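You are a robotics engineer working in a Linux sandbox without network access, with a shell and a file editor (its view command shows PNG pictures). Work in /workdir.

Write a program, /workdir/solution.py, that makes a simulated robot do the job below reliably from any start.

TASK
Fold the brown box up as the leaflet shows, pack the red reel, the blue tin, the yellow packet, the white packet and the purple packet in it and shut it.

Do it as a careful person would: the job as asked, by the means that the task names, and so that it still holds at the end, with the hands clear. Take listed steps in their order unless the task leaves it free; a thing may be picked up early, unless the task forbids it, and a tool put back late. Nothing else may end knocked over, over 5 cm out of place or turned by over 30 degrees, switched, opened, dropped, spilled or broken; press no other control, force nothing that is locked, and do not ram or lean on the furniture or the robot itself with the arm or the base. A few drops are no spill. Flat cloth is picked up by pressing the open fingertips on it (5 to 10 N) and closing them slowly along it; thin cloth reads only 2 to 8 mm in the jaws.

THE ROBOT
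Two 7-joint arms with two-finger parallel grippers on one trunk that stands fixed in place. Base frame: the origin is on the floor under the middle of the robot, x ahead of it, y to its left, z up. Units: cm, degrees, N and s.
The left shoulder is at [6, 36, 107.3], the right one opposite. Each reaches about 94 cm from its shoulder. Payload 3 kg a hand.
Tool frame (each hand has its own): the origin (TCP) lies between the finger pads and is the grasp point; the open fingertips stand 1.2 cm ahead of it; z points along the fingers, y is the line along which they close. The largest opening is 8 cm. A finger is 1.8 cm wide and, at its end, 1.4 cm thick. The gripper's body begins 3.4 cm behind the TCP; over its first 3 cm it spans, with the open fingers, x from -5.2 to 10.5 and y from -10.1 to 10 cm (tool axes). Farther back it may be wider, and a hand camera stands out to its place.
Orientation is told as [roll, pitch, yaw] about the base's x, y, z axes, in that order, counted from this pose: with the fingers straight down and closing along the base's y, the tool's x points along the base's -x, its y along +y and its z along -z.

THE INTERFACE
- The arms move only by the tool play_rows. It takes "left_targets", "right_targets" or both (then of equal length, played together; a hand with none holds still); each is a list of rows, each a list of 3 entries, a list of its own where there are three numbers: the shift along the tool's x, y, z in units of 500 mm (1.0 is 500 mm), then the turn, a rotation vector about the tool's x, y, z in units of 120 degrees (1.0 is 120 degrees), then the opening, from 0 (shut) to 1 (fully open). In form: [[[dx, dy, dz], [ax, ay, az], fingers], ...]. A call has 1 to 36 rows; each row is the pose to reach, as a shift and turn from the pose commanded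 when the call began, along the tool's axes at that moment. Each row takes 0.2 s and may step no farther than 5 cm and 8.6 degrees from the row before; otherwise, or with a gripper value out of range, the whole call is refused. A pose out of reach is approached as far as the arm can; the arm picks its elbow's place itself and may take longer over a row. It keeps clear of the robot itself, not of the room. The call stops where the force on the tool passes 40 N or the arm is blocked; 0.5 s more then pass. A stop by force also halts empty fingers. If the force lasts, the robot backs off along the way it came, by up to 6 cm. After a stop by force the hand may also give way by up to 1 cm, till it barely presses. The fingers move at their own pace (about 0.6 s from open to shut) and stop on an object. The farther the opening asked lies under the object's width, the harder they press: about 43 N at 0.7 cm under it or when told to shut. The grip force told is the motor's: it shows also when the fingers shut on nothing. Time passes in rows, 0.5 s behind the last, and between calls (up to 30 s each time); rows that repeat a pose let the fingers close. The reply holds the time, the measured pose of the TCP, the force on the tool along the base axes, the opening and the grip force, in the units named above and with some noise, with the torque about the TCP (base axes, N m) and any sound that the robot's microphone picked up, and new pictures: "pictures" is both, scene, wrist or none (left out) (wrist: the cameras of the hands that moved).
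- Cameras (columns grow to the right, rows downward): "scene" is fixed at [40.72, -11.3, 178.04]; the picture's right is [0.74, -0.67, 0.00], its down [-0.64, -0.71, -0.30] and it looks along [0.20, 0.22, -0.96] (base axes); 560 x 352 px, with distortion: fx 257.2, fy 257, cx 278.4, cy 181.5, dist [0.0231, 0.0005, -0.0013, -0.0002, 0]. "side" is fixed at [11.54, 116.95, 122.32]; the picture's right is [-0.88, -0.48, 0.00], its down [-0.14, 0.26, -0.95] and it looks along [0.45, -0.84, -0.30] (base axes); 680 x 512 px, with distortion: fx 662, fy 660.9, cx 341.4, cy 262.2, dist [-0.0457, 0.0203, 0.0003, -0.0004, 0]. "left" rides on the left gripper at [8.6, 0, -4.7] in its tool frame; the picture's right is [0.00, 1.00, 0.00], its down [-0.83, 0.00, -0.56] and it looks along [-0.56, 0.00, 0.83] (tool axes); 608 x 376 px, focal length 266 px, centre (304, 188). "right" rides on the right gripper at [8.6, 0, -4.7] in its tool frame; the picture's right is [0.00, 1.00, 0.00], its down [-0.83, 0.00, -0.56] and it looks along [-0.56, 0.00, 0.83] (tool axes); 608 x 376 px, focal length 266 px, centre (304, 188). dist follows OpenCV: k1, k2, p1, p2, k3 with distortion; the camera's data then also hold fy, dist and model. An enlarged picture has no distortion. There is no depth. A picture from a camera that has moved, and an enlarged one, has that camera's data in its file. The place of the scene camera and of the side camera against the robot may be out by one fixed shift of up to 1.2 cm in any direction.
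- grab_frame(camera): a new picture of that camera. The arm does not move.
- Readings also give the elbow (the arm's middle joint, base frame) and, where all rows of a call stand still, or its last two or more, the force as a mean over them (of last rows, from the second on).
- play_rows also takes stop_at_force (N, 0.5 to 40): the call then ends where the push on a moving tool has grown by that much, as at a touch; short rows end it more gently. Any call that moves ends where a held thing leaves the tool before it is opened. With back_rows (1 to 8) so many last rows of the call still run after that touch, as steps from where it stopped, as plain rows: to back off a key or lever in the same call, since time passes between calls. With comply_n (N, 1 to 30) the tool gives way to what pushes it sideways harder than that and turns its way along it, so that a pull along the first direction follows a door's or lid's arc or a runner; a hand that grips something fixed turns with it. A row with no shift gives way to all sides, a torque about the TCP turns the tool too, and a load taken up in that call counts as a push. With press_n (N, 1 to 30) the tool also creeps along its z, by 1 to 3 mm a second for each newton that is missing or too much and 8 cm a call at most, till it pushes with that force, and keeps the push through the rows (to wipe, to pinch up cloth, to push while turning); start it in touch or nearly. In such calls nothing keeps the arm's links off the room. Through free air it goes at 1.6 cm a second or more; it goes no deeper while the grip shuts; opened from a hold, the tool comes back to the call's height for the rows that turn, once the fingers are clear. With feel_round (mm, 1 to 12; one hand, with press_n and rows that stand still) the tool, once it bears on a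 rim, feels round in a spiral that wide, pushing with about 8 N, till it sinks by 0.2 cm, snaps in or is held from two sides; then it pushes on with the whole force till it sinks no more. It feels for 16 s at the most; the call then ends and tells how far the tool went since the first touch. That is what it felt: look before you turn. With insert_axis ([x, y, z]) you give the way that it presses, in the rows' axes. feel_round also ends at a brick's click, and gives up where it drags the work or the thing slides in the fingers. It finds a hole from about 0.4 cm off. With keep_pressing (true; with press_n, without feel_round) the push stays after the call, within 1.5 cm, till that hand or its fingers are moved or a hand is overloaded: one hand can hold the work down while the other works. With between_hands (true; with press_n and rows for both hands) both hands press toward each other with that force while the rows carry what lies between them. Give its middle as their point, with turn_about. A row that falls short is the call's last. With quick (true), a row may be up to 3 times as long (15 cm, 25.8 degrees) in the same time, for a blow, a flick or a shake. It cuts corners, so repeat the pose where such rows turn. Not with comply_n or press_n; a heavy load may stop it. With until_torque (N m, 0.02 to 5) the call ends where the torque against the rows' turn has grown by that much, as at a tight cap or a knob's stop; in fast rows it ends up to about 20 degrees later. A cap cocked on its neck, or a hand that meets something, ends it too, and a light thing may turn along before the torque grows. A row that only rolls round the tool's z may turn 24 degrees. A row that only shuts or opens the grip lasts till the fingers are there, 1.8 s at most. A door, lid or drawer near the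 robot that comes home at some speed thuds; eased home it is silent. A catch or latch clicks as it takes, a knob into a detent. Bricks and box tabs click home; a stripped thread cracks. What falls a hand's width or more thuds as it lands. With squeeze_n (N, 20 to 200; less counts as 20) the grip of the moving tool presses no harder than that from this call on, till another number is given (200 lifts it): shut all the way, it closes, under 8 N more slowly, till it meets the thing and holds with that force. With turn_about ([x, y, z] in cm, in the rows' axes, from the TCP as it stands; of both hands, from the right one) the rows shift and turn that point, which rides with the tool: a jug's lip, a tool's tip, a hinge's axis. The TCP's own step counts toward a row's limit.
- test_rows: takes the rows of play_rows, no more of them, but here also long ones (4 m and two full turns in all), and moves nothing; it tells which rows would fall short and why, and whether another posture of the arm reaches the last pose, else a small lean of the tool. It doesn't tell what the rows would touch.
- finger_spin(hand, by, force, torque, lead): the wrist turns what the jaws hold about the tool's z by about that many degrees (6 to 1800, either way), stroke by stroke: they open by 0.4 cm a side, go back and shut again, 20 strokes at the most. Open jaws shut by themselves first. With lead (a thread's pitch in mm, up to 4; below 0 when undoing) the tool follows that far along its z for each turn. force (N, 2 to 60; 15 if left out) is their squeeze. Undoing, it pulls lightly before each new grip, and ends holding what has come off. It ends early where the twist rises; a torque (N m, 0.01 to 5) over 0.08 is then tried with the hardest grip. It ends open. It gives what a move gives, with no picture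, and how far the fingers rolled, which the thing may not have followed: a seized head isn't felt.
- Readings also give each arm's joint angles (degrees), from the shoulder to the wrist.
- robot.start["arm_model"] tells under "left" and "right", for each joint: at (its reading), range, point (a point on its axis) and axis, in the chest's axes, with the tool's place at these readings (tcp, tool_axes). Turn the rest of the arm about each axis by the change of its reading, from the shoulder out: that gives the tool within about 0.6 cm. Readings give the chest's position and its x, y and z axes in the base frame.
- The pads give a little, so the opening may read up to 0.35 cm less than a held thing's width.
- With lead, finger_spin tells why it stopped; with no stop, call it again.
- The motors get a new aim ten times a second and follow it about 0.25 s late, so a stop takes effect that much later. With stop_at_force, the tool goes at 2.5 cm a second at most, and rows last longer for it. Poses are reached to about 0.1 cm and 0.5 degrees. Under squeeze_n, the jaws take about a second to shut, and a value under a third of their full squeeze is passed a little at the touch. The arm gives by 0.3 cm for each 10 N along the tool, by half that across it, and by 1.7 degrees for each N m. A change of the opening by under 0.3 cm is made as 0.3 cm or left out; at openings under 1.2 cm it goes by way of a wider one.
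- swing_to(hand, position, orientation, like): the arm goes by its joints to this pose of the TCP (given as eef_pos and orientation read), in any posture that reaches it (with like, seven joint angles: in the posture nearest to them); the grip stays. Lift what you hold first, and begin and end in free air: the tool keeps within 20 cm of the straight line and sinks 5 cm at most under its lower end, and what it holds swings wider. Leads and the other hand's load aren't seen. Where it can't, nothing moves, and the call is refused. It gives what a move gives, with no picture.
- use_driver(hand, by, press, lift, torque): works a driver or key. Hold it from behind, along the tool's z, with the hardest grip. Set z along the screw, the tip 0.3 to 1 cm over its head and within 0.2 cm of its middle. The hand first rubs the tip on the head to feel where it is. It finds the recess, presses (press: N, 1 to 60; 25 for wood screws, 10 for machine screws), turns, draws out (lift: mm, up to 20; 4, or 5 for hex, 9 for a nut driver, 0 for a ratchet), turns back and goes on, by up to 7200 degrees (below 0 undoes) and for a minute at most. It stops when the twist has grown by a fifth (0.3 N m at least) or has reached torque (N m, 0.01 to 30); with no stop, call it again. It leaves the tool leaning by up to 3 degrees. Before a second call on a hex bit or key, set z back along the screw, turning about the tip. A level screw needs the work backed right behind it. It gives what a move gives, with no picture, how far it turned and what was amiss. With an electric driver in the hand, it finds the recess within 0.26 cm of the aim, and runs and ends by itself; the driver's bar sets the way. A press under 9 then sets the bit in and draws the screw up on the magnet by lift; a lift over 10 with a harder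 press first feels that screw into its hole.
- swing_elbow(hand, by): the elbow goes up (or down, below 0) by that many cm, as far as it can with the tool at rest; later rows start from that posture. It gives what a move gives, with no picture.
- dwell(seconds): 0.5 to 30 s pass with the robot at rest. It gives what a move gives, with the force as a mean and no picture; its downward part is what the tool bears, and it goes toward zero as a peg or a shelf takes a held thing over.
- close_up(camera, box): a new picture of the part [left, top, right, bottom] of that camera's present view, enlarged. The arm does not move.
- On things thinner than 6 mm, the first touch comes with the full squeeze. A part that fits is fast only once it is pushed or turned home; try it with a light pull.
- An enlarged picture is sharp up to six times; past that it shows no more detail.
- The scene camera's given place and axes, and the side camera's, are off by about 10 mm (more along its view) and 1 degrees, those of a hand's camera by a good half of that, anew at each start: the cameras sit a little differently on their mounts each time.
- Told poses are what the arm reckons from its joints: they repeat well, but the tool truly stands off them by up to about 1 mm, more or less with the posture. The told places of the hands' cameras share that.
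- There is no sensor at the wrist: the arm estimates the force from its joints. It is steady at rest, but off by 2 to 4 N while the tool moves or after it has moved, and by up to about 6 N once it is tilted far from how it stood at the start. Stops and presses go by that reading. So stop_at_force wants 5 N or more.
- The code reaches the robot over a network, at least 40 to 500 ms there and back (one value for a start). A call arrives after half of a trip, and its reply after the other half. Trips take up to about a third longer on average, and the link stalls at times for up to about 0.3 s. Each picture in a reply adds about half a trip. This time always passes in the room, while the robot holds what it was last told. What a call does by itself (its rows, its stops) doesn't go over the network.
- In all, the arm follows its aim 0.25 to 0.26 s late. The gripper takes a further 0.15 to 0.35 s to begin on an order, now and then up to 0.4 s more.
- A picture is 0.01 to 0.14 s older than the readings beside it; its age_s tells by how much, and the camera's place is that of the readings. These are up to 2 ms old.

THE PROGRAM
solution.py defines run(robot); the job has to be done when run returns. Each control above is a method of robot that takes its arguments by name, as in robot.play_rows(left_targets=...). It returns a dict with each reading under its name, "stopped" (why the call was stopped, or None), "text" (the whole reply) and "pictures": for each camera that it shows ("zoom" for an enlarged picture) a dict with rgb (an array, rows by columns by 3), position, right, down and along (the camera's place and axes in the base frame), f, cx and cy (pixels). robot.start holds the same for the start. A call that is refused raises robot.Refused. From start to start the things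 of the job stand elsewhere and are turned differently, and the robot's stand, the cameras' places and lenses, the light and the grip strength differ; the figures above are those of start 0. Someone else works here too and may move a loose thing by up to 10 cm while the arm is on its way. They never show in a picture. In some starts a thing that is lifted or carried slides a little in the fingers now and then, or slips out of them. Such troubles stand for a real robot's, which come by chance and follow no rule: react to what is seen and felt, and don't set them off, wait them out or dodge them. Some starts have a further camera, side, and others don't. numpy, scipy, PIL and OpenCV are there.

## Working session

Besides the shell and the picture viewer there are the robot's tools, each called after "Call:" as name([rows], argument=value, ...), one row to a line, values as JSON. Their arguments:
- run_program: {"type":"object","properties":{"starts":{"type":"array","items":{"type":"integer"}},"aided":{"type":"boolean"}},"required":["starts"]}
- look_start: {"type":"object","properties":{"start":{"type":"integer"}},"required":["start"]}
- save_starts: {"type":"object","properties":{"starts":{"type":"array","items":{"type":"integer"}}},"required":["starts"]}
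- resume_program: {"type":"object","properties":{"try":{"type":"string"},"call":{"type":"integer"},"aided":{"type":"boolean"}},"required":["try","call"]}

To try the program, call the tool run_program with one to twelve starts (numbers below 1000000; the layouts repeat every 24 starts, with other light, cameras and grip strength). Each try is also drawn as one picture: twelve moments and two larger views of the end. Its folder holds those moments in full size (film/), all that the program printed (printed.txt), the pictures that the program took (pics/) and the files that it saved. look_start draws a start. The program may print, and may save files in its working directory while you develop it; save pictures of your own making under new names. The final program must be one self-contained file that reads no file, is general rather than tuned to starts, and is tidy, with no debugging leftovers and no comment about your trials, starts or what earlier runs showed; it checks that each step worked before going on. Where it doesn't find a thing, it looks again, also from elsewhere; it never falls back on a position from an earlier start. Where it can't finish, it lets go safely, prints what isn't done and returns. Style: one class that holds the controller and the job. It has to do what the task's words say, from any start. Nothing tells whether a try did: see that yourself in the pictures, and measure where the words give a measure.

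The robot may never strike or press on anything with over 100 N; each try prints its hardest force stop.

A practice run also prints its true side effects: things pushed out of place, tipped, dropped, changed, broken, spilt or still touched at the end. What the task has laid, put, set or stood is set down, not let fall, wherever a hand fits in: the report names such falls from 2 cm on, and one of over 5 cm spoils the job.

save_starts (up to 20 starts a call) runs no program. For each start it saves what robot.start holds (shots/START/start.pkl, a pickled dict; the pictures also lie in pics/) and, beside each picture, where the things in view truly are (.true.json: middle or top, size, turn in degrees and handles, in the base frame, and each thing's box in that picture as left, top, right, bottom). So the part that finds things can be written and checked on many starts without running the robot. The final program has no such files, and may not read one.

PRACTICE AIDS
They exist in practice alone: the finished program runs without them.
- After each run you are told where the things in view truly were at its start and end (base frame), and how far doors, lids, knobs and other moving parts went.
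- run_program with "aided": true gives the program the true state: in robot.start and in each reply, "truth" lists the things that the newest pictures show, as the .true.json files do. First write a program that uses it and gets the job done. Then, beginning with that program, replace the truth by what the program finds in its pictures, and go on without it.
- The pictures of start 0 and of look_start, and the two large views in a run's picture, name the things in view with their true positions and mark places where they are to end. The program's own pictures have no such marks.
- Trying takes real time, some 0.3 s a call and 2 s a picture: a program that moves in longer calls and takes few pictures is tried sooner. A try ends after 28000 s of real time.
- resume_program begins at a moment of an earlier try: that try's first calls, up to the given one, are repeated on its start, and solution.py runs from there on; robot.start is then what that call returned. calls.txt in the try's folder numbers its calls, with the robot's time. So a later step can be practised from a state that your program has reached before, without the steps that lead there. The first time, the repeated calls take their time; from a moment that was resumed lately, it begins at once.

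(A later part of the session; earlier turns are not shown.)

```bash
cd /workdir && cat dev/src/30_vision.py dev/src/35_items.py
```

```text
    # ---------------------------------------------------------------- pictures

    def develop(self, camera, picture):
        """Adds to a picture its colours relative to the table's."""
        rgb = cv2.GaussianBlur(picture["rgb"].astype(np.float32), (0, 0), 0.7)
        log = np.log(rgb + 6)
        chroma = log[..., [0, 2]] - log[..., [1]]
        sample = chroma[::3, ::3][log[::3, ::3, 1] > 3.8]
        tint = self.tints[camera]
        for radius in (0.13, 0.1, 0.07, 0.05):
            near = sample[np.linalg.norm(sample - tint, axis=1) < radius]
            if len(near) > 0.02 * len(sample):
                tint = np.median(near, axis=0)
        self.tints[camera] = tint
        chroma = (chroma - tint).astype(np.float32)
        warmth = rgb[..., 0] - np.exp(tint[0] - tint[1] + 0.05) * rgb[..., 2]
        card = (np.linalg.norm(chroma - CARD, axis=2) < 0.14) & (log[..., 1] > 3.0)
        colours = [thing[0] for thing in ITEMS.values()] + list(np.outer((0, 0.5, 1), CARD))
        kind = np.argmin([np.sum((chroma - colour) ** 2, axis=2) for colour in colours], axis=0)
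        shade = np.log(cv2.GaussianBlur(rgb.mean(axis=2), (0, 0), 1) + 10)
        picture = dict(picture, camera=camera, chroma=chroma, kind=kind,
                       slope=np.dstack(np.gradient(shade)[::-1]),
                       warmth=warmth.astype(np.float32), card=card.astype(np.float32),
                       axes=np.column_stack([picture[k] for k in ("right", "down", "along")]))
        picture["hidden"] = self.silhouette(picture, self.fingers(camera)) > 0
        picture["card"][picture["hidden"]] = np.nan
        return picture

    def fingers(self, camera):
        """The corners of the fingers that a camera has before it."""
        if camera not in HANDS:
            return []
        (position, axes), half = self.measured(camera), self.reading[f"{camera}_width"] / 2
        finger = np.array([(x, half + y, z) for x in (-1.3, 1.3)
                           for y, z in ((-0.4, 1.6), (1.7, 1.6), (3, -0.6), (3, -3), (-0.4, -3))])
        return [finger * (1, side, 1) @ axes.T + position for side in (1, -1)]

    def snap(self, *cameras):
        return [self.develop(camera, self.call("grab_frame", camera=camera)["pictures"][camera])
                for camera in cameras]

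    def project(self, picture, points, mount=None):
        mount = self.mounts[picture["camera"]] if mount is None else mount
        tilt = Rotation.from_rotvec(mount[3:], degrees=True).as_matrix()
        local = ((points - picture["position"]) @ picture["axes"] - mount[:3]) @ tilt
        depth = np.maximum(local[..., 2], 1.0)
        x, y = local[..., 0] / depth, local[..., 1] / depth
        if picture.get("dist") is not None:
            k1, k2, p1, p2, k3 = picture["dist"]
            r = x * x + y * y
            gain = 1 + k1 * r + k2 * r ** 2 + k3 * r ** 3
            x, y = (x * gain + 2 * p1 * x * y + p2 * (r + 2 * x * x),
                    y * gain + p1 * (r + 2 * y * y) + 2 * p2 * x * y)
        return np.stack([picture["cx"] + picture["f"] * x,
                         picture["cy"] + picture.get("fy", picture["f"]) * y], axis=-1)

    @staticmethod
    def sample(image, pixels, outside=np.nan):
        return cv2.remap(image, pixels.astype(np.float32), None, cv2.INTER_LINEAR,
                         borderValue=(outside,) * 4)

    def top_view(self, picture, image, grid, height, outside=np.nan):
        """An image of the picture as it lies on a level plane, at the grid's points."""
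        points = np.dstack([grid, np.full(grid.shape[:2], height)])
        return self.sample(image, self.project(picture, points), outside)

    def off_colour(self, picture, grid):
        """How far the colour at the grid's points is from the table's."""
        return np.linalg.norm(self.top_view(picture, picture["chroma"], grid, self.table), axis=2)

    @staticmethod
    def grid(x0=25, x1=120, y0=-85, y1=85, cell=CELL):
        return np.dstack(np.meshgrid(np.arange(x0, x1, cell), np.arange(y0, y1, cell),
                                     indexing="ij"))

    def silhouette(self, picture, bodies):
        mask = np.zeros(picture["card"].shape, np.uint8)
        for corners in bodies:
            hull = cv2.convexHull(np.int32(np.clip(self.project(picture, corners), -3e3, 3e3) * 8))
            cv2.fillConvexPoly(mask, hull, 1, shift=3)
        return mask.astype(np.float32)

    # ---------------------------------------------------------------- finding the box

    def outline(self, picture, trusted, reach):
        """Points on the box's outline, with their normals and places as found in the picture."""
        bodies = solids(self.angles)
        mask = self.silhouette(picture, [self.to_base(c) for c in bodies.values()])
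        points, normals = [], []
        for name in trusted:
            pixels = self.project(picture, self.to_base(bodies[name]))
            hull = cv2.convexHull(pixels.astype(np.float32), returnPoints=False).ravel()
            for a, b in zip(hull, np.roll(hull, -1)):
                along = pixels[b] - pixels[a]
                count = int(min(np.linalg.norm(along), 400) / 4)
                normal = unit((along[1], -along[0])) if count else None
                for share in (np.arange(count) + 0.5) / max(count, 1):
                    points.append(bodies[name][a] + share * (bodies[name][b] - bodies[name][a]))
                    normals.append(normal)
        if not points:
            return np.zeros((0, 3)), np.zeros((0, 2)), np.zeros((0, 2))
        points, normals = np.array(points), np.array(normals)
        pixels = self.project(picture, self.to_base(points))
        steps = np.arange(-reach - 4, reach + 4.1, 0.5)
        rays = pixels[:, None] + steps[:, None] * normals[:, None]
        free = self.sample(mask, rays[:, (steps >= 2) & (steps <= 6)]).max(axis=1) < 0.5
        slope = -np.gradient(ndimage.gaussian_filter1d(self.sample(picture["warmth"], rays), 1.5),
                             axis=1)
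        card = self.sample(picture["card"], rays)
        fits = (card[:, :-16] + card[:, 2:-14] > 1) & (card[:, 14:-2] + card[:, 16:] < 1)
        score = np.nan_to_num(slope[:, 8:-8] * fits)
        best = score.argmax(axis=1) + 8
        rows = np.arange(len(points))
        before, peak, after = (slope[rows, best + k] for k in (-1, 0, 1))
        keep = free & (score.max(axis=1) > 1) & (peak >= before) & (peak > after)
        shift = 0.25 * (after - before)[keep] / (2 * peak - before - after)[keep]
        found = pixels[keep] + (steps[best[keep]] + shift)[:, None] * normals[keep]
        return points[keep], normals[keep], found

    def fit_box(self, pictures, trusted, reaches=(20, 10, 5, 3), calibrate=False):
        """Fits the box's place to its outline; returns how many points agree with the fit.

        To calibrate, the cameras' places on their mounts are fitted too.
        """
        cameras = sorted({p["camera"] for p in pictures}) if calibrate else []
        spread = np.ravel([[1.0 if camera == "scene" else 0.5] * 6 for camera in cameras])

        def misses(values):
            mounts = {**self.mounts, **dict(zip(cameras, values[3:].reshape(-1, 6)))}
            out = [0.5 * values[3:] / spread]
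            for picture, (points, normals, found) in zip(pictures, marks):
                pixels = self.project(picture, self.to_base(points, values[:3]),
                                      mounts[picture["camera"]])
                out.append(np.sum(normals * (pixels - found), axis=1))
            return np.concatenate(out)

        for reach in reaches:
            marks = [self.outline(picture, trusted, reach) for picture in pictures]
            if sum(len(mark[0]) for mark in marks) < 20:
                return 0
            start = np.concatenate([self.box, *(self.mounts[camera] for camera in cameras)])
            result = least_squares(misses, start, loss="cauchy", f_scale=reach / 5, max_nfev=25)
            self.box = result.x[:3]
            self.mounts.update(zip(cameras, result.x[3:].reshape(-1, 6)))
        return int(np.sum(np.abs(result.fun) < 1.0))

    def measure(self, name, pictures, most):
        """The angle at which a panel agrees best with the card and the edges in the pictures."""
        _, hinge, out, outline = PANELS[name]
        free = (np.array(outline) - hinge) @ out[:2] > 0.5
        edges = np.flatnonzero(free | np.roll(free, -1))
        pictures = [picture for picture in pictures if picture["camera"] in HANDS]

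        def score(angle):
            bodies = solids({**self.angles, name: angle})
            corners = bodies[name].reshape(2, -1, 3).mean(axis=0)
            area, contrast = 0, []
            for picture in pictures:
                mask = self.silhouette(picture, [self.to_base(c) for c in bodies.values()])
                area += np.nansum(mask * (picture["card"] - 0.5))
                for ends in zip(corners[edges], np.roll(corners, -1, axis=0)[edges]):
                    count = int(3 * np.linalg.norm(ends[1] - ends[0])) + 2
                    pixels = self.project(picture, self.to_base(np.linspace(*ends, count)))
                    normal = unit((pixels[-1] - pixels[0] + 1e-6)[::-1] * (1, -1))
                    rays = pixels[:, None] + np.arange(-2, 3)[:, None] * normal
                    slope = np.nan_to_num(self.sample(picture["slope"], rays)) @ normal
                    contrast.extend(np.minimum(np.abs(slope).max(axis=1) / 0.03, 1))
            return area / 400 + np.mean(contrast)

        return max(range(0, most, 4), key=score)

    def search_box(self, pictures):
        """The box's rough place, even if it has been pushed some way."""
        grid, margin, options = self.grid(cell=1), 14, []
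        seen = [np.pad(np.nan_to_num(self.top_view(p, p["card"], grid, self.table) - 0.4), margin)
                for p in pictures]
        for twist in range(-40, 41, 4):
            box = self.box + (0, 0, twist)
            bodies = [self.to_base(corners, box) for corners in solids(self.angles).values()]
            shapes = [self.top_view(p, self.silhouette(p, bodies), grid, self.table, 0)
                      for p in pictures]
            score = sum(cv2.matchTemplate(*pair, cv2.TM_CCORR) for pair in zip(seen, shapes))
            shift = np.subtract(np.unravel_index(score.argmax(), score.shape), margin)
            options.append((score.max(), box + (*shift, 0)))
        return max(options, key=lambda option: option[0])[1]

    def spot_blank(self, picture):
        """Finds the flat blank, and by its size the table's height, without any first guess."""
        cell, plane = 0.5, self.reading["chest position"][2] - 30
        grid, depth = self.grid(10, 130, -80, 80, cell), picture["position"][2] - plane
        seen = ndimage.binary_opening(self.top_view(picture, picture["card"], grid, plane, 0) > 0.5)
        blob = ndimage.binary_fill_holes(largest(ndimage.binary_closing(seen)))
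        if not blob.any():
            return False
        model_grid = self.grid(-16, 16, -21, 36, cell)
        model = np.zeros(model_grid.shape[:2], np.uint8)
        for *_, outline in PANELS.values():
            cv2.fillConvexPoly(model, np.int32((outline - model_grid[0, 0])[:, ::-1] / cell * 8),
                               1, shift=3)
        shape = model_grid[ndimage.binary_erosion(model) > 0]
        scale = np.sqrt((len(shape) + model.sum()) / 2 / blob.sum())
        middle, below = grid[blob].mean(axis=0), picture["position"][:2]

        def overlap(yaw):
            points = middle + (shape - shape.mean(axis=0)) @ turn(Z, yaw)[:2, :2].T / scale
            return ndimage.map_coordinates(blob, ((points - grid[0, 0]) / cell).T, order=0).mean()

        yaw = max(range(360), key=overlap)
        origin = below + (middle - below) * scale - turn(Z, yaw)[:2, :2] @ shape.mean(axis=0)
        self.box, self.table = vec(*origin, yaw), picture["position"][2] - depth * scale
        return overlap(yaw) > 0.9 and 0.6 < scale < 1.8

    def find_edge(self, pictures):
        """The x of the table's near edge."""
        grid, starts = self.grid(25, 75, -50, 50), []
        for picture in pictures:
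            off = self.off_colour(picture, grid)
            green = ndimage.binary_opening(off < 0.12, np.ones((9, 1)))
            first = green.argmax(axis=0)
            columns = np.flatnonzero(first > 4)
            columns = columns[np.isfinite(off[first[columns] - 4, columns])]
            starts.extend(grid[first[columns], columns, 0] - CELL / 2)
        starts = np.array(starts)
        support = np.abs(starts[:, None] - starts) < 0.4
        return float(starts[support[support.sum(axis=1).argmax()]].mean())

    # ---------------------------------------------------------------- finding the things

    @staticmethod
    def covers(name, place, points, grow=0):
        """Which of the points a thing covers when it lies at (x, y, yaw)."""
        _, length, width, _, is_round = ITEMS[name]
        local = np.abs((points - place[:2]) @ turn(Z, place[2])[:2, :2])
        if is_round:
            return np.linalg.norm(local, axis=-1) < length / 2 + grow
        return (local[..., 0] < length / 2 + grow) & (local[..., 1] < width / 2 + grow)

    def likeness(self, name, pictures, grid, bottom):
        """How much each point of the grid looks like the thing, at its foot and at its top."""
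        total, weights = 0, 1e-9
        for picture in pictures:
            kind = picture["kind"]
            image = np.where(kind == list(ITEMS).index(name), 1.0, 0.45 * (kind < len(ITEMS)))
            image = np.where(picture["hidden"], np.nan, image).astype(np.float32)
            view = np.minimum(*(self.top_view(picture, image, grid, bottom + height)
                                for height in (0, ITEMS[name][3])))
            offset = np.dstack([grid, np.full(view.shape, bottom)]) - picture["position"]
            weight = np.isfinite(view) / np.sum(offset ** 2, axis=2)
            total, weights = total + weight * np.nan_to_num(view), weights + weight
        return (total / weights).astype(np.float32)

    def match(self, name, pictures, grid, allowed, bottom=0, step=15):
        """The thing's best place (x, y, yaw) on the allowed part of a grid, and its score."""
        cell = grid[1, 0, 0] - grid[0, 0, 0]
        reach = cell * np.ceil(5.5 / cell)
        around = self.grid(-reach, reach + cell / 2, -reach, reach + cell / 2, cell)
        likeness = cv2.GaussianBlur(self.likeness(name, pictures, grid, self.table + bottom),
                                    (0, 0), 0.3 / cell)
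        best = (-1, None)
        for yaw in range(0, 1 if ITEMS[name][4] else 180, step):
            inside = self.covers(name, (0, 0, yaw), around)
            ring = self.covers(name, (0, 0, yaw), around, 1) & ~inside
            score = allowed * cv2.filter2D(likeness, -1, inside / inside.sum() - ring / ring.sum())
            if score.max() > best[0]:
                best = score.max(), vec(*grid[np.unravel_index(score.argmax(), score.shape)], yaw)
        return best

    def find_items(self, names, pictures):
        """Looks for the named things all over the table, the surest ones first."""
        grid = self.grid()
        allowed = self.ground | self.shadow([self.box], grid)
        for name in set(self.items) - set(names):
            allowed &= ~self.covers(name, self.items[name], grid, 1)
        names = list(names)
        for name in names:
            self.items.pop(name, None)
        while names:
            found = {name: self.match(name, pictures, grid, allowed) for name in names}
            name = max(names, key=lambda n: found[n][0])
            if found[name][0] < 0.25:
                return
            self.items[name] = found[name][1]
            allowed &= ~self.covers(name, self.items[name], grid, 1)
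            names.remove(name)

    def refine_item(self, name, pictures, radius=3, bottom=0):
        """Measures a thing's place again, near where it was; tells whether it is there."""
        x, y, _ = self.items[name]
        grid = self.grid(x - radius - 6, x + radius + 6, y - radius - 6, y + radius + 6, 0.1)
        allowed = np.linalg.norm(grid - (x, y), axis=2) < radius
        score, place = self.match(name, pictures, grid, allowed, bottom, step=2)
        if score > 0.3:
            self.items[name] = place
        return score > 0.3

    def map_table(self, pictures):
        """Maps where the table's top is, and where the leaflet stands on it."""
        grid = self.grid()
        green = np.zeros(grid.shape[:2], bool)
        for picture in pictures:
            green |= ndimage.binary_opening(self.off_colour(picture, grid) < 0.1, iterations=3)
        top = (green | self.shadow([self.box], grid, 1.5)) & (grid[..., 0] > self.edge)
        top = cv2.morphologyEx(top.astype(np.uint8), cv2.MORPH_CLOSE, np.ones((37, 37))) > 0
        self.ground = largest(top)
        span = self.ground[grid[:, 0, 0] < self.edge + 25].mean(axis=0) > 0.15
        behind = ~self.ground & span & (grid[..., 0] > self.edge + 25)
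        self.leaflet = largest(ndimage.binary_opening(behind, np.ones((25, 25))))

    def shadow(self, boxes, grid, grow=0, height=0):
        """Which points of a grid lie under panels of that height, the box at any of the places."""
        cell, mask = grid[1, 0, 0] - grid[0, 0, 0], np.zeros(grid.shape[:2], np.uint8)
        for corners in solids(self.angles).values():
            for box in boxes if corners[:, 2].max() > height else ():
                cells = (self.to_base(corners, box)[:, :2] - grid[0, 0])[:, ::-1] / cell
                cv2.fillConvexPoly(mask, cv2.convexHull(np.int32(cells * 8)), 1, shift=3)
        return ndimage.distance_transform_edt(mask == 0) * cell <= grow
```

```bash
cd /workdir && cat dev/src/40_layout.py
```

```text
    # ---------------------------------------------------------------- looking about

    def park(self, *hands):
        """Takes hands out to the sides, from where their cameras overlook the table."""
        height, paths = self.reading["chest position"][2] - 5, {}
        for hand in hands:
            side = HANDS[hand]
            paths[hand] = [(np.maximum(self.goal[hand][0], (-np.inf, -np.inf, height)), None, None),
                           (vec(48, 58 * side, height), aim(vec(-1, -0.6 * side, 0)), 8)]
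        self.move(paths, step=4)
        for hand in hands:
            self.spread_elbow(hand)

    def survey(self):
        """Finds the blank, the table and the things, and calibrates the cameras on the blank."""
        self.park(*HANDS)
        pictures = self.snap("scene", *HANDS)
        if not self.spot_blank(pictures[0]):
            self.go("left", (vec(60, 5, self.goal["left"][0][2] + 25), aim(-X, -30), 8))
            if not self.spot_blank(self.snap("left")[0]):
                raise RuntimeError("the blank is nowhere to be seen")
            self.park("left")
        self.feel_table()
        middle = np.clip(self.to_base(MIDDLE), (55, -10, 0), (68, 8, np.inf))
        for dx, dy, height, camera, lean in ((0, 21, 26, 90, 0), (2, 22, 22, 60, -8),
                                             (-6, 19, 20, 135, 16), (-10, 22, 24, 180, -18)):
            with suppress(RuntimeError):
                self.move({hand: [(middle + (dx, side * dy, height),
                                   aim(level(side * camera), lean), 8)]
                           for hand, side in HANDS.items()}, step=4)
            pictures += self.snap(*HANDS)
        if self.fit_box(pictures, PANELS, (30, 20, 10, 5, 3, 3), calibrate=True) < 300:
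            raise RuntimeError("the blank's outline can't be made out")
        self.edge = self.find_edge(pictures[3:7])
        self.map_table(pictures)
        self.find_items(ITEMS, pictures)
        for name in ITEMS:
            if name not in self.items:
                self.search_item(name)

    def feel_table(self):
        """Touches the blank's floor, which gives the table's height exactly."""
        hand = "left" if self.box[1] > 0 else "right"
        axes = aim(HANDS[hand] * Y) @ turn(Z, self.box[2])
        self.travel(**{hand: self.pose(5 * Z, axes, 0)})
        if not self.go(hand, self.pose(-5 * Z, axes), step=0.4, stop_at_force=8):
            raise RuntimeError("the table can't be felt")
        self.table = self.measured(hand)[0][2] - TIP[2] - THICK
        self.lift(hand)

    def search_item(self, name):
        """Looks for a thing from one place after another."""
        for x, y, camera in ((0, 0, 0), (25, 35, 180), (8, 42, 90), (22, 26, 90)):
            if y:
                self.travel(**{hand: (vec(min(self.edge + x, 72), side * y, self.table + 24),
                                      aim(level(side * camera)), 8)
                               for hand, side in HANDS.items()})
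            else:
                self.park(*HANDS)
            self.find_items([name], self.snap("scene", *HANDS))
            if name in self.items:
                return
        raise RuntimeError(f"the {name} is nowhere to be seen")

    def look(self):
        """Takes the hands to either end of the box, and finds the box again in their pictures."""
        middle = self.to_base(MIDDLE)
        self.travel(**{hand: (middle + (2, 23 * side, 22), aim(side * Y), 8)
                       for hand, side in HANDS.items()})
        pictures = self.snap("scene", *HANDS)
        fits = []
        for self.box in (self.box, self.search_box(pictures)):
            fits.append((self.fit_box(pictures, self.trusted()), self.box))
        support, self.box = max(fits, key=lambda fit: fit[0])
        if support < 60:
            raise RuntimeError("the box can't be made out")
        return pictures

    def trusted(self):
        """The panels that lie flat or are locked upright."""
        names = []
        for name, (parent, *_) in PANELS.items():
            if self.angles.get(name, 0) in (0, 90) and (parent is None or parent in names):
                names.append(name)
        return names

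    # ---------------------------------------------------------------- dragging the blank

    def route(self):
        """The box's way to its working place, where it overhangs the edge, as legs of places."""
        twist = wrap(120 - self.box[2]) + 60
        count = max(1, int(np.ceil(abs(twist) / 45)))
        stops = [vec(*self.to_base(MIDDLE)[:2], self.box[2])]
        stops += [vec(self.edge + (INSET if leg == count else 8), LATERAL - MIDDLE[1],
                      self.box[2] + twist * leg / count) for leg in range(1, count + 1)]
        return [[place - turn(Z, place[2]) @ MIDDLE
                 for place in np.linspace(start, start + 1.05 * (end - start), 9)]
                for start, end in zip(stops, stops[1:])]

    def drag(self, places):
        """Presses on the card with both hands and draws it through the places."""
        spots = [(x, y, THICK) for x in range(-6, 5, 2) for y in range(17, 28, 2)]
        front = {0: (-17, THICK), 90: (-8.3, 5.6)}.get(self.angles.get("front", 0), (0, THICK))
        spots += [(x, *front) for x in (-4, 0, 4)]
        if not self.angles:
            spots += [(x, y, THICK) for x in range(-13, 14, 2) for y in range(-12, 13, 2)]
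        spots = np.array(spots, float)
        tracks = np.array([self.to_base(spots, place) for place in places])
        middle = np.mean([self.to_base(MIDDLE, place) for place in places], axis=0)
        chosen = {}
        for hand, side in HANDS.items():
            reach = np.linalg.norm((tracks - self.shoulder(hand))[..., :2], axis=2).max(axis=0)
            offset = tracks.mean(axis=0) - middle
            merit = -abs(side * offset[:, 1] - 16) - 0.5 * abs(offset[:, 0] - 1)
            usable = (tracks[..., 0].min(axis=0) > self.edge + 3) & (reach < 77)
            chosen[hand] = spots[np.argmax(merit - 100 * ~usable)]
        apart = (chosen["left"] - chosen["right"]) * (1, 1, 0)

        def pressing(hand, depth):
            return self.pose(chosen[hand] - depth * Z, aim(HANDS[hand] * apart, 8), 0, HEEL)

        self.travel(**{hand: pressing(hand, -1) for hand in HANDS})
        self.move({hand: [pressing(hand, 0.45)] for hand in HANDS}, step=PRESSING, hold=1)
        paths = {hand: [] for hand in HANDS}
        for self.box in places:
            for hand in HANDS:
                paths[hand].append(pressing(hand, 0.45))
        self.move(paths, step=0.9, hold=1)
        self.lift(*HANDS)

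    def lay_out(self):
        """Brings the box to its working place."""
        for _ in range(10):
            askew = max(abs(self.overhang(y) - INSET) for y in (-10, 33))
            if askew < 1.2 and cos(self.box[2]) < -0.9 and abs(self.box[1] - LATERAL) < 2:
                return
            route = self.route()
            swept = self.shadow([place for leg in route for place in leg], self.grid(cell=1), 5)
            for name in self.by_nearness():
                if self.under(name, swept):
                    self.stow(name, swept | self.work_area())
            self.drag(route[0])
            self.look()
        raise RuntimeError("the box can't be drawn to the table's edge")

    # ---------------------------------------------------------------- sliding the things

    def hand_for(self, name):
        return "left" if self.items[name][1] > -3 or self.inside(name) else "right"

    def by_nearness(self):
        """The things, those that are farthest from the middle of the table first."""
        return sorted(self.items, key=lambda name: -abs(self.items[name][1]))

    def under(self, name, area):
        """Whether a thing's middle lies in an area, given on a grid of 1 cm."""
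        row, column = np.round(self.items[name][:2] - self.grid()[0, 0]).astype(int)
        return area[row, column]

    def work_area(self):
        """Where a thing's middle may not lie while the hands work on the box."""
        x, y = np.moveaxis(self.grid(cell=1) - (self.edge + INSET, LATERAL), 2, 0)
        return (((-41 < y) & (y < 25) & (x < 21)) | ((-48 < y) & (y < 35) & (x < 8))
                | ((-27 < y) & (y < 8)))

    def clearances(self, name):
        """For each point of the table, how far a thing there would be from all that matters."""
        grid, step = self.grid(cell=1), int(1 / CELL)
        others = np.zeros(grid.shape[:2], bool)
        for other in set(self.items) - {name}:
            others |= self.covers(other, self.items[other], grid)
        free = {"rim": self.ground[::step, ::step], "leaflet": ~self.leaflet[::step, ::step],
                "box": ~self.shadow([self.box], grid), "others": ~others,
                "walls": ~self.shadow([self.box], grid, height=4)}
        gaps = {key: ndimage.distance_transform_edt(mask) for key, mask in free.items()}
        gaps["shoulder"] = np.linalg.norm(grid - self.shoulder(self.hand_for(name))[:2], axis=2)
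        return gaps

    def handy(self, name, spare=0):
        """Where on the table a thing can be gripped from above."""
        gaps = self.clearances(name)
        return ((gaps["shoulder"] < 77 - spare) & (gaps["leaflet"] > 10 + spare)
                & (gaps["walls"] > 9 + spare) & (gaps["box"] > 2 + spare)
                & (gaps["others"] > 5 + spare) & (gaps["rim"] > 2 + 2 * spare))

    def way_out(self, name, taken):
        """The shortest way past all else to a handy place outside the taken area."""
        gaps = self.clearances(name)
        cost = 1 + sum(np.maximum(5.5 - gaps[key], 0) ** 2 for key in ("rim", "box", "others"))
        cost += np.maximum(8 - gaps["leaflet"], 0) + np.maximum(gaps["shoulder"] - 82, 0)
        distance = np.where(self.handy(name, 2.5) & ~ndimage.binary_dilation(taken, iterations=2),
                            0, np.inf)
        plus = ndimage.generate_binary_structure(2, 1)
        for _ in range(80):
            straight = ndimage.minimum_filter(distance, footprint=plus) + cost
            slanted = ndimage.minimum_filter(distance, 3) + 1.4 * cost
            distance = np.minimum.reduce([distance, straight, slanted])
        origin = self.grid()[0, 0]
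        cells = [np.round(self.items[name][:2] - origin).astype(int)]
        if np.isinf(distance[tuple(cells[0])]):
            raise RuntimeError(f"there is no room for the {name}")
        while distance[tuple(cells[-1])] > 0:
            row, column = cells[-1]
            near = distance[row - 1:row + 2, column - 1:column + 2]
            cells.append(cells[-1] + np.unravel_index(near.argmin(), near.shape) - 1)
        way = ndimage.uniform_filter1d(np.array(cells, float), 3, axis=0, mode="nearest")
        return self.items[name][:2] + way - way[0]

    def home_in(self, name, hand, pose, bottom=0):
        """Hovers over a thing till it lies where the hand's camera last saw it."""
        for _ in range(5):
            expected = self.items[name].copy()
            hover = pose(self.items[name])
            self.travel(10, **{hand: self.above(hover, 10)})
            if not self.refine_item(name, self.snap(hand), 12, bottom):
                return False
            if np.linalg.norm((self.items[name] - expected)[:2]) < 1.5:
                return True
        return False

    def slide(self, name, hand, plan, bottom=0):
        """Presses a fingertip on a thing and draws it along the planned way, if it is there.

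        In the box, where it may lie on another thing, its top is felt for first.
        """
        def on_top(place, depth=0.25):
            inward = self.shoulder(hand)[:2] - place[:2]
            reach = np.linalg.norm(inward)
            point = vec(*(place[:2] + inward / reach * np.clip(reach - 85, 0, 1.2)),
                        self.table + bottom + ITEMS[name][3] - depth)
            axes = aim(-X, lean, vec(*inward, 0))
            return point - axes @ HEEL, axes, 0

        farthest = np.linalg.norm(plan() - self.shoulder(hand)[:2], axis=1).max()
        lean = np.clip(2.6 * (farthest - 74), 6, 31)
        if not self.home_in(name, hand, on_top, bottom):
            return self.search_item(name)
        way = plan()
        self.go(hand, on_top(way[0], -3 if bottom else -1))
        if bottom and self.go(hand, on_top(way[0], -0.4), step=0.2, stop_at_force=7):
            bottom += self.goal[hand][0][2] - on_top(way[0], 0.1)[0][2]
        self.go(hand, on_top(way[0]), step=0.3, hold=1)
        self.go(hand, *map(on_top, way), step=0.3, hold=1, stop_at_force=20)
        self.lift(hand, height=10)
        self.items[name][:2] = way[-1]
        if not self.refine_item(name, self.snap(hand), 12, bottom):
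            self.search_item(name)

    def stow(self, name, taken):
        """Slides a thing out of the taken area, to where it can be picked up."""
        for _ in range(4):
            if self.under(name, self.handy(name) & ~taken):
                return
            hand = self.hand_for(name)
            self.park(*(set(HANDS) - {hand}))
            self.slide(name, hand, partial(self.way_out, name, taken))
        raise RuntimeError(f"the {name} can't be slid out of the way")
```

```bash
cd /workdir && cat dev/src/50_fold.py; cat dev/wrap.py; cat dev/tr.sh
```

```text
    # ---------------------------------------------------------------- folding

    def pin(self, point, axes, opening, depth):
        """The pose in which the fingertips press on card at a point; below 0 they hover."""
        return self.pose(vec(*point[:2], THICK - depth + 0.9 * abs(axes[2, 0])), axes, opening)

    def ramp(self, hinge, out, opening, radius, angle, gap=None, roll=0):
        """The pose in which slanted fingers bear a panel from below, at that angle.

        Behind a panel on the far side the hand starts more upright, to stay within reach.
        """
        lean = np.interp(angle, (40, 125), (10, 35)) if out[0] < 0 else 35
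        camera = -X if out[0] else out
        edge = -0.9 * (camera @ out)
        if angle > 145:
            edge, radius = -edge, radius - 1.8 + min(1, (angle - 145) / 12)
        if gap is None:
            gap = 0.8 * np.tan(np.radians(np.clip(90 - lean - angle, 0, 55)))
        point = hinge + radius * raised(out, angle) + (THICK / 2 + gap) * raised(out, angle - 90)
        return self.pose(point, aim(camera, lean, out) @ turn(X, roll), opening, (edge, 0, 1.2))

    def bend_far(self, name):
        """Starts the crease of a far panel: it is pinned down while the blank is tipped up."""
        half, width, y, roll = (10.15, 5.3, 1, 0) if "side" in name else (9.7, 4.5, 22, -18)
        pin = partial(self.pin, (-half - 1.7, y + 4), aim(-X, 10), 3)
        ramp = partial(self.ramp, vec(-half, y - 1, THICK / 2), X, 0, roll=roll)
        radius = 2 * half + width - 0.8
        ready = ramp(radius + 2.5, 0, 1.4)
        self.travel(left=self.above(ready, 4), right=pin(-0.7))
        self.go("right", pin(1.3), step=PRESSING, hold=1)
        self.go("left", ready, ramp(radius, 0, 1.4), *(ramp(radius, a) for a in sweep(0, 40)),
                step=1.5)
        with suppress(RuntimeError):
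            self.go("left", *(ramp(radius, a) for a in sweep(40, 60)), step=1.5, hold=1)
        self.wait(4)
        self.go("left", *(ramp(radius, a) for a in sweep(56, 25)), step=1.8)
        self.move({"left": [*(ramp(radius, a) for a in (20, 15, 10, 5, 0)), ramp(radius, 0, 1.6)],
                   "right": [pin(1.3)] * 2 + [pin(0.9), pin(0.6), pin(0.4)]}, step=1.2)
        self.go("right", pin(-2), step=0.4)
        self.move({"left": [ready, self.above(ready)], "right": [self.above(pin(0))]})
        self.angles[name] = 25
        self.look()
        self.lay_out()

    def crease(self, name, hinge, width, top, opening, pin):
        """Bends a panel to `top` and holds it there, as card springs about halfway back.

        One hand pins the blank down. The other comes from below, beyond the table's edge,
        or from behind where the panel already stands up a little.
        """
        out = PANELS[name][2]
        push, hold = ("left", "right") if out[0] > 0 else ("right", "left")
        if out[0] < 0 and self.angles.get(name, 0) < 30:
            self.bend_far(name)
        ramp, radius = partial(self.ramp, vec(*hinge, THICK / 2), out, opening), width - 0.8
        start = max(self.angles.get(name, 0) - 10, 28 if out[0] < 0 else 0)
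        under = ramp(radius, start, None if start else 1.4)
        ready = (under[0] + (1.5 if start else 2.5) * self.box_axes() @ out, *under[1:])
        self.travel(**{push: self.above(ready, 4), hold: pin(-0.7)})
        self.go(hold, pin(0.95), step=PRESSING, hold=1)
        self.go(push, ready, under, *(ramp(radius, a) for a in sweep(start, top - 24)), step=0.7)
        self.go(push, *(ramp(radius, a) for a in sweep(top - 24, top)), step=0.3, hold=1)
        if top > 160:
            self.go(push, (2 * self.goal[push][0] - self.measured(push)[0], None, None), hold=2)
        self.wait(5)
        loose = top / 2 - 5
        self.go(push, *(ramp(radius, a) for a in sweep(top, loose)), step=1.2)
        clear = ramp(radius + 2.5, loose)
        self.move({push: [clear, self.above(clear)], hold: [pin(-0.7), self.above(pin(0))]})

    def fold_side(self, name):
        out = PANELS[name][2]
        self.crease(name, (10.15 * out[0], -5 * min(out[0], 0)), 5.3, 156, 3,
                    partial(self.pin, (-1.85 - 2.65 * out[0], 1), aim(-out, 8), 8))

    def fold_wing(self, name):
        out = PANELS[name][2]
        self.crease(name, (9.7 * out[0], 23.8), 4.5, 162, 4,
                    partial(self.pin, (-0.5 - 1.5 * out[0], 22), aim(-out, 12), 4))

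    def fold_flap(self, name):
        self.crease(name, (self.overhang(33) + 3, 30.25), 4.55, 135, 0,
                    partial(self.pin, (0.5, 21), aim(level(224), 12), 2))

    def fold_ear(self, name):
        """Swings an ear inward with one finger, then pinches it against its side wall."""
        parent, _, along, _ = PANELS[name]
        out, wall = PANELS[parent][2], self.angles[parent]
        push, hold, top = ("left", "right", 144) if "front" in name else ("right", "left", 160)
        up, inward = raised(out, wall), raised(out, wall + 90)
        hinge = 10.15 * out + 8.31 * along + THICK / 2 * Z
        side = np.sign(aim(along)[:, 1] @ inward)

        def behind(angle, opening=None, height=3.5, gap=0):
            lean = np.interp(angle, (0, 75), (14, 25))
            axes = turn(np.cross(Z, out), 90 - wall) @ aim(along, lean)
            point = (hinge + height * up + 3.4 * (cos(angle) * along + sin(angle) * inward)
                     + (THICK / 2 + gap) * (sin(angle) * along - cos(angle) * inward))
            opening = opening or np.interp(angle, (0, 60), (1.5, 4.5))
            face = opening / 2 + FINGER * np.clip((100 - angle) / 20, 0, 1)
            return self.pose(point, axes, opening, (-0.9, side * face, 1.2))

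        def pinched(angle):
            return behind(angle, 3.4 * sin(angle) + THICK / 2 * (1 + abs(cos(angle))))

        pin = partial(self.pin, -7 * along, aim(X * HANDS[hold], -8), 8)
        ready = behind(-18, gap=1.8)
        self.travel(**{push: self.above(ready, 9), hold: pin(-0.5)})
        self.go(hold, pin(0.7), step=PRESSING, hold=1)
        self.go(push, ready, step=0.8)
        self.go(push, *map(behind, (0, 15, 30, 45, 60, 75, 90, 102)), step=0.9)
        for angle in range(112, top, 16):
            self.go(push, pinched(angle), step=0.4, hold=1)
        self.go(push, pinched(top), step=0.3, hold=3)
        self.wait(4.5)
        self.go(push, pinched(top - 20), pinched(112), step=0.4, hold=1)
        self.go(push, behind(102), behind(85), behind(65), behind(65, height=7), step=1.2)
        self.move({push: [self.above(self.goal[push])], hold: [pin(-0.7), self.above(pin(0))]})

    def roll_front(self, _):
        """Raises the front wall and rolls the inner wall over the ears.

        The other hand holds a side wall upright, whose end stops the front wall.
        """
        hinge, side = vec(3.2, -8.65, THICK / 2), np.sign(aim(X)[:, 1] @ Y)

        def behind(wall, bend, lean=25, opening=5.5, radius=4.5, gap=0):
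            along, under = raised(-Y, wall + bend), raised(-Y, wall + bend - 90)
            closing = raised(Y, lean)
            point = (hinge + 5.31 * raised(-Y, wall) + radius * along + (THICK / 2 + gap) * under
                     + 0.67 * raised(-Y, wall + min(bend / 2, 48))
                     - FINGER * (closing if closing @ under < 0 else along))
            if opening is None:
                opening = point[1] + 8.8
            return self.pose(point, aim(X, lean, -Y), opening, (0, side * opening / 2, 1.2))

        def clamp(height, opening, x=-10.15):
            return self.pose((x, 6.3, height), aim(Y), opening)

        def catch(y):
            return self.pose((3.2, y, 4), aim(X, 25, -Y), 8, (0, -side * 4, 1.2))

        ramp = partial(self.ramp, vec(self.overhang(-20) + 3.5, *hinge[1:]), -Y, 0)
        hooked, started = "inner" in self.angles, self.angles.get("front", 0) > 20
        self.travel(left=self.above(catch(-13.5)) if hooked else self.above(ramp(13, 0, 1.3), 5),
                    right=clamp(7, 4, -10.8))
        self.go("right", clamp(1.3, 4, -10.8), step=1.2)
        self.go("right", clamp(1.3, 0), step=0.2, hold=6, squeeze_n=200)
        self.go("right", clamp(0.6, 0), step=0.2)
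        if hooked:
            self.go("left", catch(-13.5), catch(-8.9), step=0.7)
        else:
            if not started:
                self.go("left", ramp(13, 0, 1.3), ramp(10, 0, 1.3),
                        *(ramp(10, a) for a in sweep(0, 75)), step=1, hold=3)
                self.go("left", *(ramp(10, a) for a in sweep(75, 40)), ramp(14, 25), step=1.5)
            self.travel(left=behind(20, 0, opening=0, radius=8, gap=0.6))
            self.go("left", *(behind(a, 0, opening=0, gap=np.interp(a, (20, 60), (0.6, 0)))
                              for a in (20, 25, 35, 45, 55, 65, 75)), behind(85, 0), step=1)
            self.go("left", *(behind(90, bend) for bend in range(0, 81, 10)), step=0.7)
        self.go("left", behind(90, 90), step=0.5, hold=3)
        self.go("left", behind(89, 100, 18), behind(88, 110, 9), behind(88, 120, 0),
                step=0.5, hold=1)
        self.angles.update(front=50, rim=37, inner=66)
        self.go("left", *(behind(90, bend, 0, None) for bend in (130, 140)), step=0.5, hold=1)
        self.go("left", *(behind(90, bend, 0, None) for bend in (148, 155)), step=0.5, hold=1)
        self.latch_front()
        self.grip("right", 3)
        self.lift("left", "right", step=1.2)

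    def latch_front(self):
        """Squares the rim with the palm, then pinches and presses till the tabs click home."""
        def astride(y, height, opening, hold=3, step=0.15, **options):
            with suppress(RuntimeError):
                self.go("left", self.pose((3.2, y, height), aim(X), opening), step=step, hold=hold,
                        **options)

        self.heard = ""
        astride(-7.8, 1.6, 2.1)
        astride(-7.7, 1.7, 2.8, hold=5)
        astride(-7.7, 0.2, 2.8, step=0.1)
        astride(-7.5, -0.1, 2.8)
        self.wait(3)
        astride(-7.5, 1.6, 2.8)
        for _ in range(7):
            astride(-8.33, 1.4, 0, 8, squeeze_n=20)
            astride(-8.33, 0.3, 0)
            self.grip("left", 3)
            astride(-8.3, 1.6, 3)
            astride(-8.25, -0.1, 3)
            astride(-8.3, 1.6, 3)
            if "click" in self.heard:
                return
        raise RuntimeError("the tabs don't click into their slots")

    def raise_back(self, _):
        """Lifts the lid by its end, then slides down behind it and pushes the back wall upright."""
        hinge = vec(self.overhang(25) + 3.3, 8.65, THICK / 2)

        def behind(angle, radius, lean=62, depth=0):
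            axes = aim(Y, lean)
            point = hinge + radius * raised(Y, angle) + THICK / 2 * raised(Y, angle - 90)
            return self.pose(point + depth * axes[:, 2], axes, 0, TOE)

        ready = behind(0, 24.3, 35, 1.5)
        self.travel(left=self.pose((0, -8.32, 7), aim(X), 3), right=self.above(ready, 4))
        self.go("left", self.pose((0, -8.32, 1.6), aim(X)), step=0.8)
        self.go("left", self.pose((0, -8.3, 0.3), aim(X)), step=0.15, hold=1)
        self.grip("left", 0)
        self.go("right", ready, behind(0, 22, 35, 1.5), behind(2, 21.5, 37, 1.15),
                behind(5, 21.5, 47, 1.2), behind(8, 21.5, 57, 1.3), behind(12, 21.5, 62, 1.5),
                step=0.8, hold=1)
        self.go("right", *(behind(a, 20) for a in range(20, 65, 11)), step=1.3)
        self.go("right", behind(64, 13), behind(52, 6.5), step=1.2)
        self.go("right", behind(42, 4.3), step=0.6)
        self.go("right", *(behind(a, 4.4) for a in (55, 65, 75, 85, 94)), step=0.7, hold=1)
        self.wait(5)
        self.go("right", behind(45, 4.4), behind(8, 14), behind(6, 26), behind(20, 28, 35),
                step=1.5)
        self.grip("left", 4)
        self.lift("left")

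    def shut(self, _):
        """Lowers the lid with one hand; the other backs the front wall and tucks the flap in."""
        def on_lid(wall, lid, radius, gap=0):
            hinge = vec(0, 8.65, THICK / 2) + 5.3 * raised(Y, wall)
            point = (hinge + radius * raised(Y, wall + lid)
                     + (THICK / 2 + gap) * raised(Y, wall + lid - 90))
            return self.pose(point, aim(Y, np.clip(176 - wall - lid, 0, 42)), 6, TOE)

        def in_front(y, height, at=TOE):
            return self.pose((0, y, height), aim(-Y, 35), 5, at)

        def beneath(y, height):
            return self.pose((0, y, height), aim(Y, 42), 6, TOE)

        self.travel(left=in_front(-10.5, 5), right=beneath(31, 5.5))
        self.go("left", in_front(-8.8, 5), step=0.4)
        if self.angles["lid"] > 45:
            self.go("right", beneath(15, 7), step=1.5)
            self.go("right", *(on_lid(wall, 62, 3) for wall in range(50, 91, 10)), step=0.5, hold=1)
        else:
            self.go("right", beneath(22, 5.5), beneath(18.5, 7.7), beneath(14, 9.5),
                    beneath(10, 10.2), step=1.2)
            self.go("right", on_lid(90, 5, 4.5), on_lid(90, 25, 4.1), on_lid(90, 42, 4.5),
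                    on_lid(90, 55, 5.3), step=0.5)
        self.go("right", on_lid(90, 68, 6), step=0.4, hold=1)
        self.go("left", in_front(-13, 5.5), in_front(-13, 15), in_front(-8.8, 15), step=1.5)
        self.go("left", in_front(-9.8, 10.2), in_front(-8.8, 9.2), in_front(-6.8, 9.2), step=0.5,
                hold=1)
        self.move({"left": [in_front(-7, 7.1)], "right": [on_lid(90, 79, 6.2)]}, step=0.3, hold=2)
        self.go("left", in_front(-11, 9), step=0.6)
        self.go("right", on_lid(90, 84, 6.3), on_lid(90, 90, 6.6), on_lid(90, 90, 7, -0.4),
                step=0.3, hold=2)
        self.go("left", in_front(-6.7, 9, HEEL), in_front(-6.7, 5.0, HEEL), step=0.4, hold=2)
        self.wait(6)
        self.lift("left", "right", height=14, step=1)


# ======== dev wrapper (not part of the final program) ========
import re, os, math, pickle, base64, traceback, json, builtins
np.set_printoptions(suppress=True, linewidth=200, precision=2)
def log(*a):
    with open('log.txt', 'a') as f: f.write(' '.join(str(x) for x in a) + '\n')
def hand_boxes(w):
    B=[(-2.2,2.2,-10.1,10.1,-6,-3.4),(-3.1,3.1,-10.1,10.1,-10,-6),(-5.2,-3,-1.3,1.3,-8.5,-4.5),(7.3,10.6,-1.4,1.4,-8.5,-5.2),(3,7.3,-.6,.6,-10.3,-7.3),(-4.2,4.2,-8.8,4.2,-15,-10),(-1,1,4,10,-12.5,-10),(-4.5,4.5,-4.5,4.5,-25,-15)]
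    for k in(1,-1): B+=[(-.9,.9,*sorted((k*w/2,k*(w/2+1.18))),-.8,1.2),(-1.05,1.05,*sorted((k*w/2,k*(w/2+2.6))),-3.4,-.8)]
    return np.array(B).reshape(-1,3,2)
_G=np.array([(a,b,c) for a in(0,.5,1) for b in np.linspace(0,1,7) for c in(0,.5,1)])
def cloud(w):
    B=hand_boxes(w); return (B[:,None,:,0]+_G[None]*(B[:,None,:,1]-B[:,None,:,0])).reshape(-1,3)
def gap(a,b):
    if np.linalg.norm(a[0]-b[0])>45: return 9
    out=[]
    for (p,R,w),(q,S,v) in((a,b),(b,a)):
        P=(cloud(w)@R.T+p-q)@S; B=hand_boxes(v); D=np.maximum(B[None,:,:,0]-P[:,None],P[:,None]-B[None,:,:,1])
        out.append((np.linalg.norm(np.maximum(D,0),axis=2)+np.minimum(D.max(2),0)).min())
    return min(out)
KEEP=('arms','mounts','tints','table','edge','ground','leaflet','box','angles','items')
def where():
    return '/'.join(f'{f.name}' for f in traceback.extract_stack() if hasattr(BoxPacker,f.name) and f.name not in('work','attempt','move','go','call','plan_rows','fold'))
ab=lambda n:''.join(w[0] if w in('left','right') else w[:2].title() for w in n[10:].split())
class Dev(BoxPacker):
    lastbox=None; count=[]; fresh=(); seen2={}; n=0; trace=(); digits=0
    def __init__(s,robot):
        if STATE and 'arm_model' not in robot.start: robot.start['arm_model']=None
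        super().__init__(robot); s.T={}; s.seen={}; s.dumps=0; s.upd(robot.start)
    def upd(s,r):
        for t in r.get('truth') or []:
            o=s.T.get(t['name']); s.T[t['name']]=t; w=where()
            if o and (t['name']=='brown box' or t['name'] in ITEMS and not s.inbox(o)) and math.dist(o['centre'][:2],t['centre'][:2])>1.5 and not any(k in w for k in('slide','put','drag','push_on')): log(f"   #{s.n} MOVED {t['name']} {o['centre']} -> {t['centre']} in {w}")
        if r.get('truth'): s.fresh={t['name'] for t in r['truth']}
    def inbox(s,t): b=s.T.get('brown box'); return b and math.dist(b['centre'][:2],t['centre'][:2])<11
    def call(s,control,**a):
        r=super().call(control,**a); s.n+=1; s.upd(r)
        extra=[l for l in r['text'].split('\n') if l.strip() and not l.startswith(('t:','left_','right_','chest','left joints','right joints','stops so far','picture','Picture'))]
        note=re.sub(r'; the commanded pose.*|\(the readings.*?\)|the force on the tool |, approached as far as the arm can','',' | '.join(extra))[:170] if control!='grab_frame' else ''
        if note: log(f'   #{s.n} ! {where()}:',note)
        if control!='grab_frame':
            F=max(np.linalg.norm(r[h+'_contact_force']) for h in HANDS)
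            if F>34: log(f'   #{s.n} force {F:.0f} in {where()}')
            if s.box is not None and s.table:
                line=f"#{s.n} t{r['t']:.0f} {where().split('/',1)[-1]}:{([0]+[f.lineno for f in traceback.extract_stack() if hasattr(BoxPacker,f.name) and f.name not in('move','go','call','grip','wait','lift','astride')])[-1]}"
                for h in HANDS:
                    if h+'_targets' in a or a.get('hand')==h or control=='dwell':
                        p,R=s.measured(h); q=s.reading[h+'_joint angles']
                        line+=f" {h[0].upper()}({','.join(f'{v:.1f}' for v in s.to_box(p+R@TIP))}) F{','.join(f'{v:.0f}' for v in np.array(r[h+'_contact_force'])@s.box_axes())} w{r[h+'_width']:.1f} e{s.elbow_angle(h,q):.0f}"+(f' q{np.round(q).astype(int).tolist()}' if 'reach' in note else '')
                ch={k:t['now'] for k,t in s.T.items() if 'now' in t and k in s.fresh and abs(t['now']-s.seen2.get(k,0))>1.4}; s.seen2.update(ch); b=s.T.get('brown box')
                if b and (b['centre'],b['yaw'],b['tilt'])!=s.lastbox: s.lastbox=(b['centre'],b['yaw'],b['tilt']); line+=' B'+','.join(map(str,[*b['centre'],round(b['yaw']),b['tilt']]))
                with open('trace.txt','a') as f: f.write(line+' '+' '.join(f'{ab(k)}={v:.0f}' for k,v in sorted(ch.items()))+(' ! '+note[:70] if note else '')+'\n')
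            if 'passed its limit' in note or 'blocked' in note:
                for c in ('scene','left','right'): s.call('grab_frame',camera=c)
        return r
    def plan_rows(s,paths,step):
        rows=super().plan_rows(paths,step)
        if GUARD:
            g=min((gap(*[{**s.goal,**row}[h] for h in HANDS]),i) for i,row in enumerate(rows))
            if g[0]<1: log(f'   #{s.n+1} hands {g[0]:.1f} apart, row {g[1]}/{len(rows)} in {where()}')
            if s.edge:
                low=min([c[c[:,0]>s.edge-.3][:,2].min(initial=200) for row in rows for p,R,w in row.values() if p[2]<s.table+9 for c in[cloud(w)[:8*len(_G)]@R.T+p]],default=200)-s.table
                if low<.2: log(f'   #{s.n+1} body {low:.1f} over table in {where()}')
        return rows
    def tr(s,tag='',grab=False):
        if grab: s.call('grab_frame',camera='scene')
        ch={k:t['now'] for k,t in s.T.items() if 'now' in t and abs(t['now']-s.seen.get(k,0))>(.15 if s.digits else .9)}; s.seen.update(ch)
        b=s.T.get('brown box',{})
        log(f"  #{s.n} t{s.reading['t']:.0f} {tag}",*([b.get('centre'),b.get('yaw'),b.get('tilt')] if b else []),' '.join(f'{ab(k)}={v:.{s.digits}f}' for k,v in sorted(ch.items())))
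    def snap(s,*c):
        P=super().snap(*c); s.raw=[({k:p[k] for k in('rgb','position','right','down','along','f','fy','cx','cy','dist','camera') if k in p}) for p in P]
        if DUMP:
            s.dumps+=1
            pickle.dump(dict(pics=s.raw,reading={k:v for k,v in s.reading.items() if k not in('pictures','truth')},T=s.T,where=where(),step=s.step,state={k:getattr(s,k) for k in KEEP if k not in('ground','leaflet')}),open(f'snap{s.dumps:03d}.pkl','wb'))
        return P
    def posture(s,h,pose):
        q=super().posture(h,pose); j=np.array(s.reading[h+'_joint angles']); D=np.array([s.linkage(h,t)[0] for t in np.linspace(j,q,9)])-np.linspace(s.measured(h)[0],pose[0],9)
        with open('swings.txt','a') as f: f.write(f"{np.linalg.norm(D,axis=1).max():.1f} sink {-D[:,2].min():.1f} #{s.n+1} {h[0]} {'/'.join(where().split('/')[-6:-2])} {j.round()[:4]} {q.round()[:4]}\n")
        return q
    def fit_box(s,*a,**k):
        c=super().fit_box(*a,**k); s.count=(s.count+[c])[-2:]; return c
    def look(s,*a,**k):
        P=super().look(*a,**k); s.tr(f'look {s.box} n{s.count}'); return P
    def search_item(s,n):
        log('   search',n); super().search_item(n); log('   found',s.items[n],s.T.get(n,{}).get('centre'))
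    def withdraw(s):
        import sys; log(f'  #{s.n} WITHDRAW',sys.exc_info()[1],[f.name for f in traceback.extract_tb(sys.exc_info()[2])][-6:]); s.tr(''); return super().withdraw()
    def refine_item(s,n,*a,**k):
        ok=super().refine_item(n,*a,**k); t=s.T.get(n); log(f'   #{s.n} {where().split("/")[-2]} {n}',ok,s.items[n],*([t['centre'],t['yaw'],t['tilt']] if t else [])); return ok
    def survey(s):
        super().survey(); s.tr(f'survey {s.box} table {s.table:.2f} edge {s.edge:.2f} n{s.count}'); log('  ',*[f'{n[0]}{p.round(0)}' for n,p in s.items.items()])
    def measure(s,name,P,m):
        a=super().measure(name,P,m); t=s.T.get('brown box '+{'front':'front wall','back':'back wall','flap':'lid flap'}.get(name,name.replace('far','left').replace('near','right').replace('wing','lid wing')))
        log(f"   measure {name} {a}",*([t['now']] if t and t['name'] in s.fresh else [])); return a
    def steps(s):
        def wrapped(i,name,step):
            def f():
                s.step=name
                if not os.path.exists(f'state{i:02d}.pkl'): pickle.dump((s.n,i,{k:getattr(s,k) for k in KEEP}),open(f'state{i:02d}.pkl','wb'))
                log(f"== {i} {name} (call {s.n}, t {s.reading['t']:.0f})"); open('trace.txt','a').write(f'== {i} {name}\n'); step()
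            return name,f
        return [wrapped(i,*x) for i,x in enumerate(super().steps())][FIRST:LAST]
def run(robot):
    d=Dev(robot); d.trace=TRACE
    if STATE:
        import zlib; d.n,_,st=pickle.loads(zlib.decompress(base64.b64decode(STATE))); vars(d).update(st)
    try: MAIN(d)
    except Exception: log(traceback.format_exc()); raise
    log(f"END call {d.n} t {d.reading['t']:.0f}")
MAIN=lambda d:d.work()
#!/bin/bash
# tr.sh run_start step [nth try] [max lines] [grep -v pattern]
awk -v s="$2" -v k="${3:-1}" '/^==/{on=($2==s && ++n==k)} on' /workdir/runs/$1/trace.txt | grep -v "${5:-look}" | sed -E 's/^(#[0-9]+) t[0-9]+ [a-z_\/]*\/([a-z_]+:)/\1 \2/; s/stopped in row/stop/; s/changed by as much as was asked/touch/; s/-0([, ])/0\1/g' | cut -c1-${W:-190} | head -${4:-30}
```

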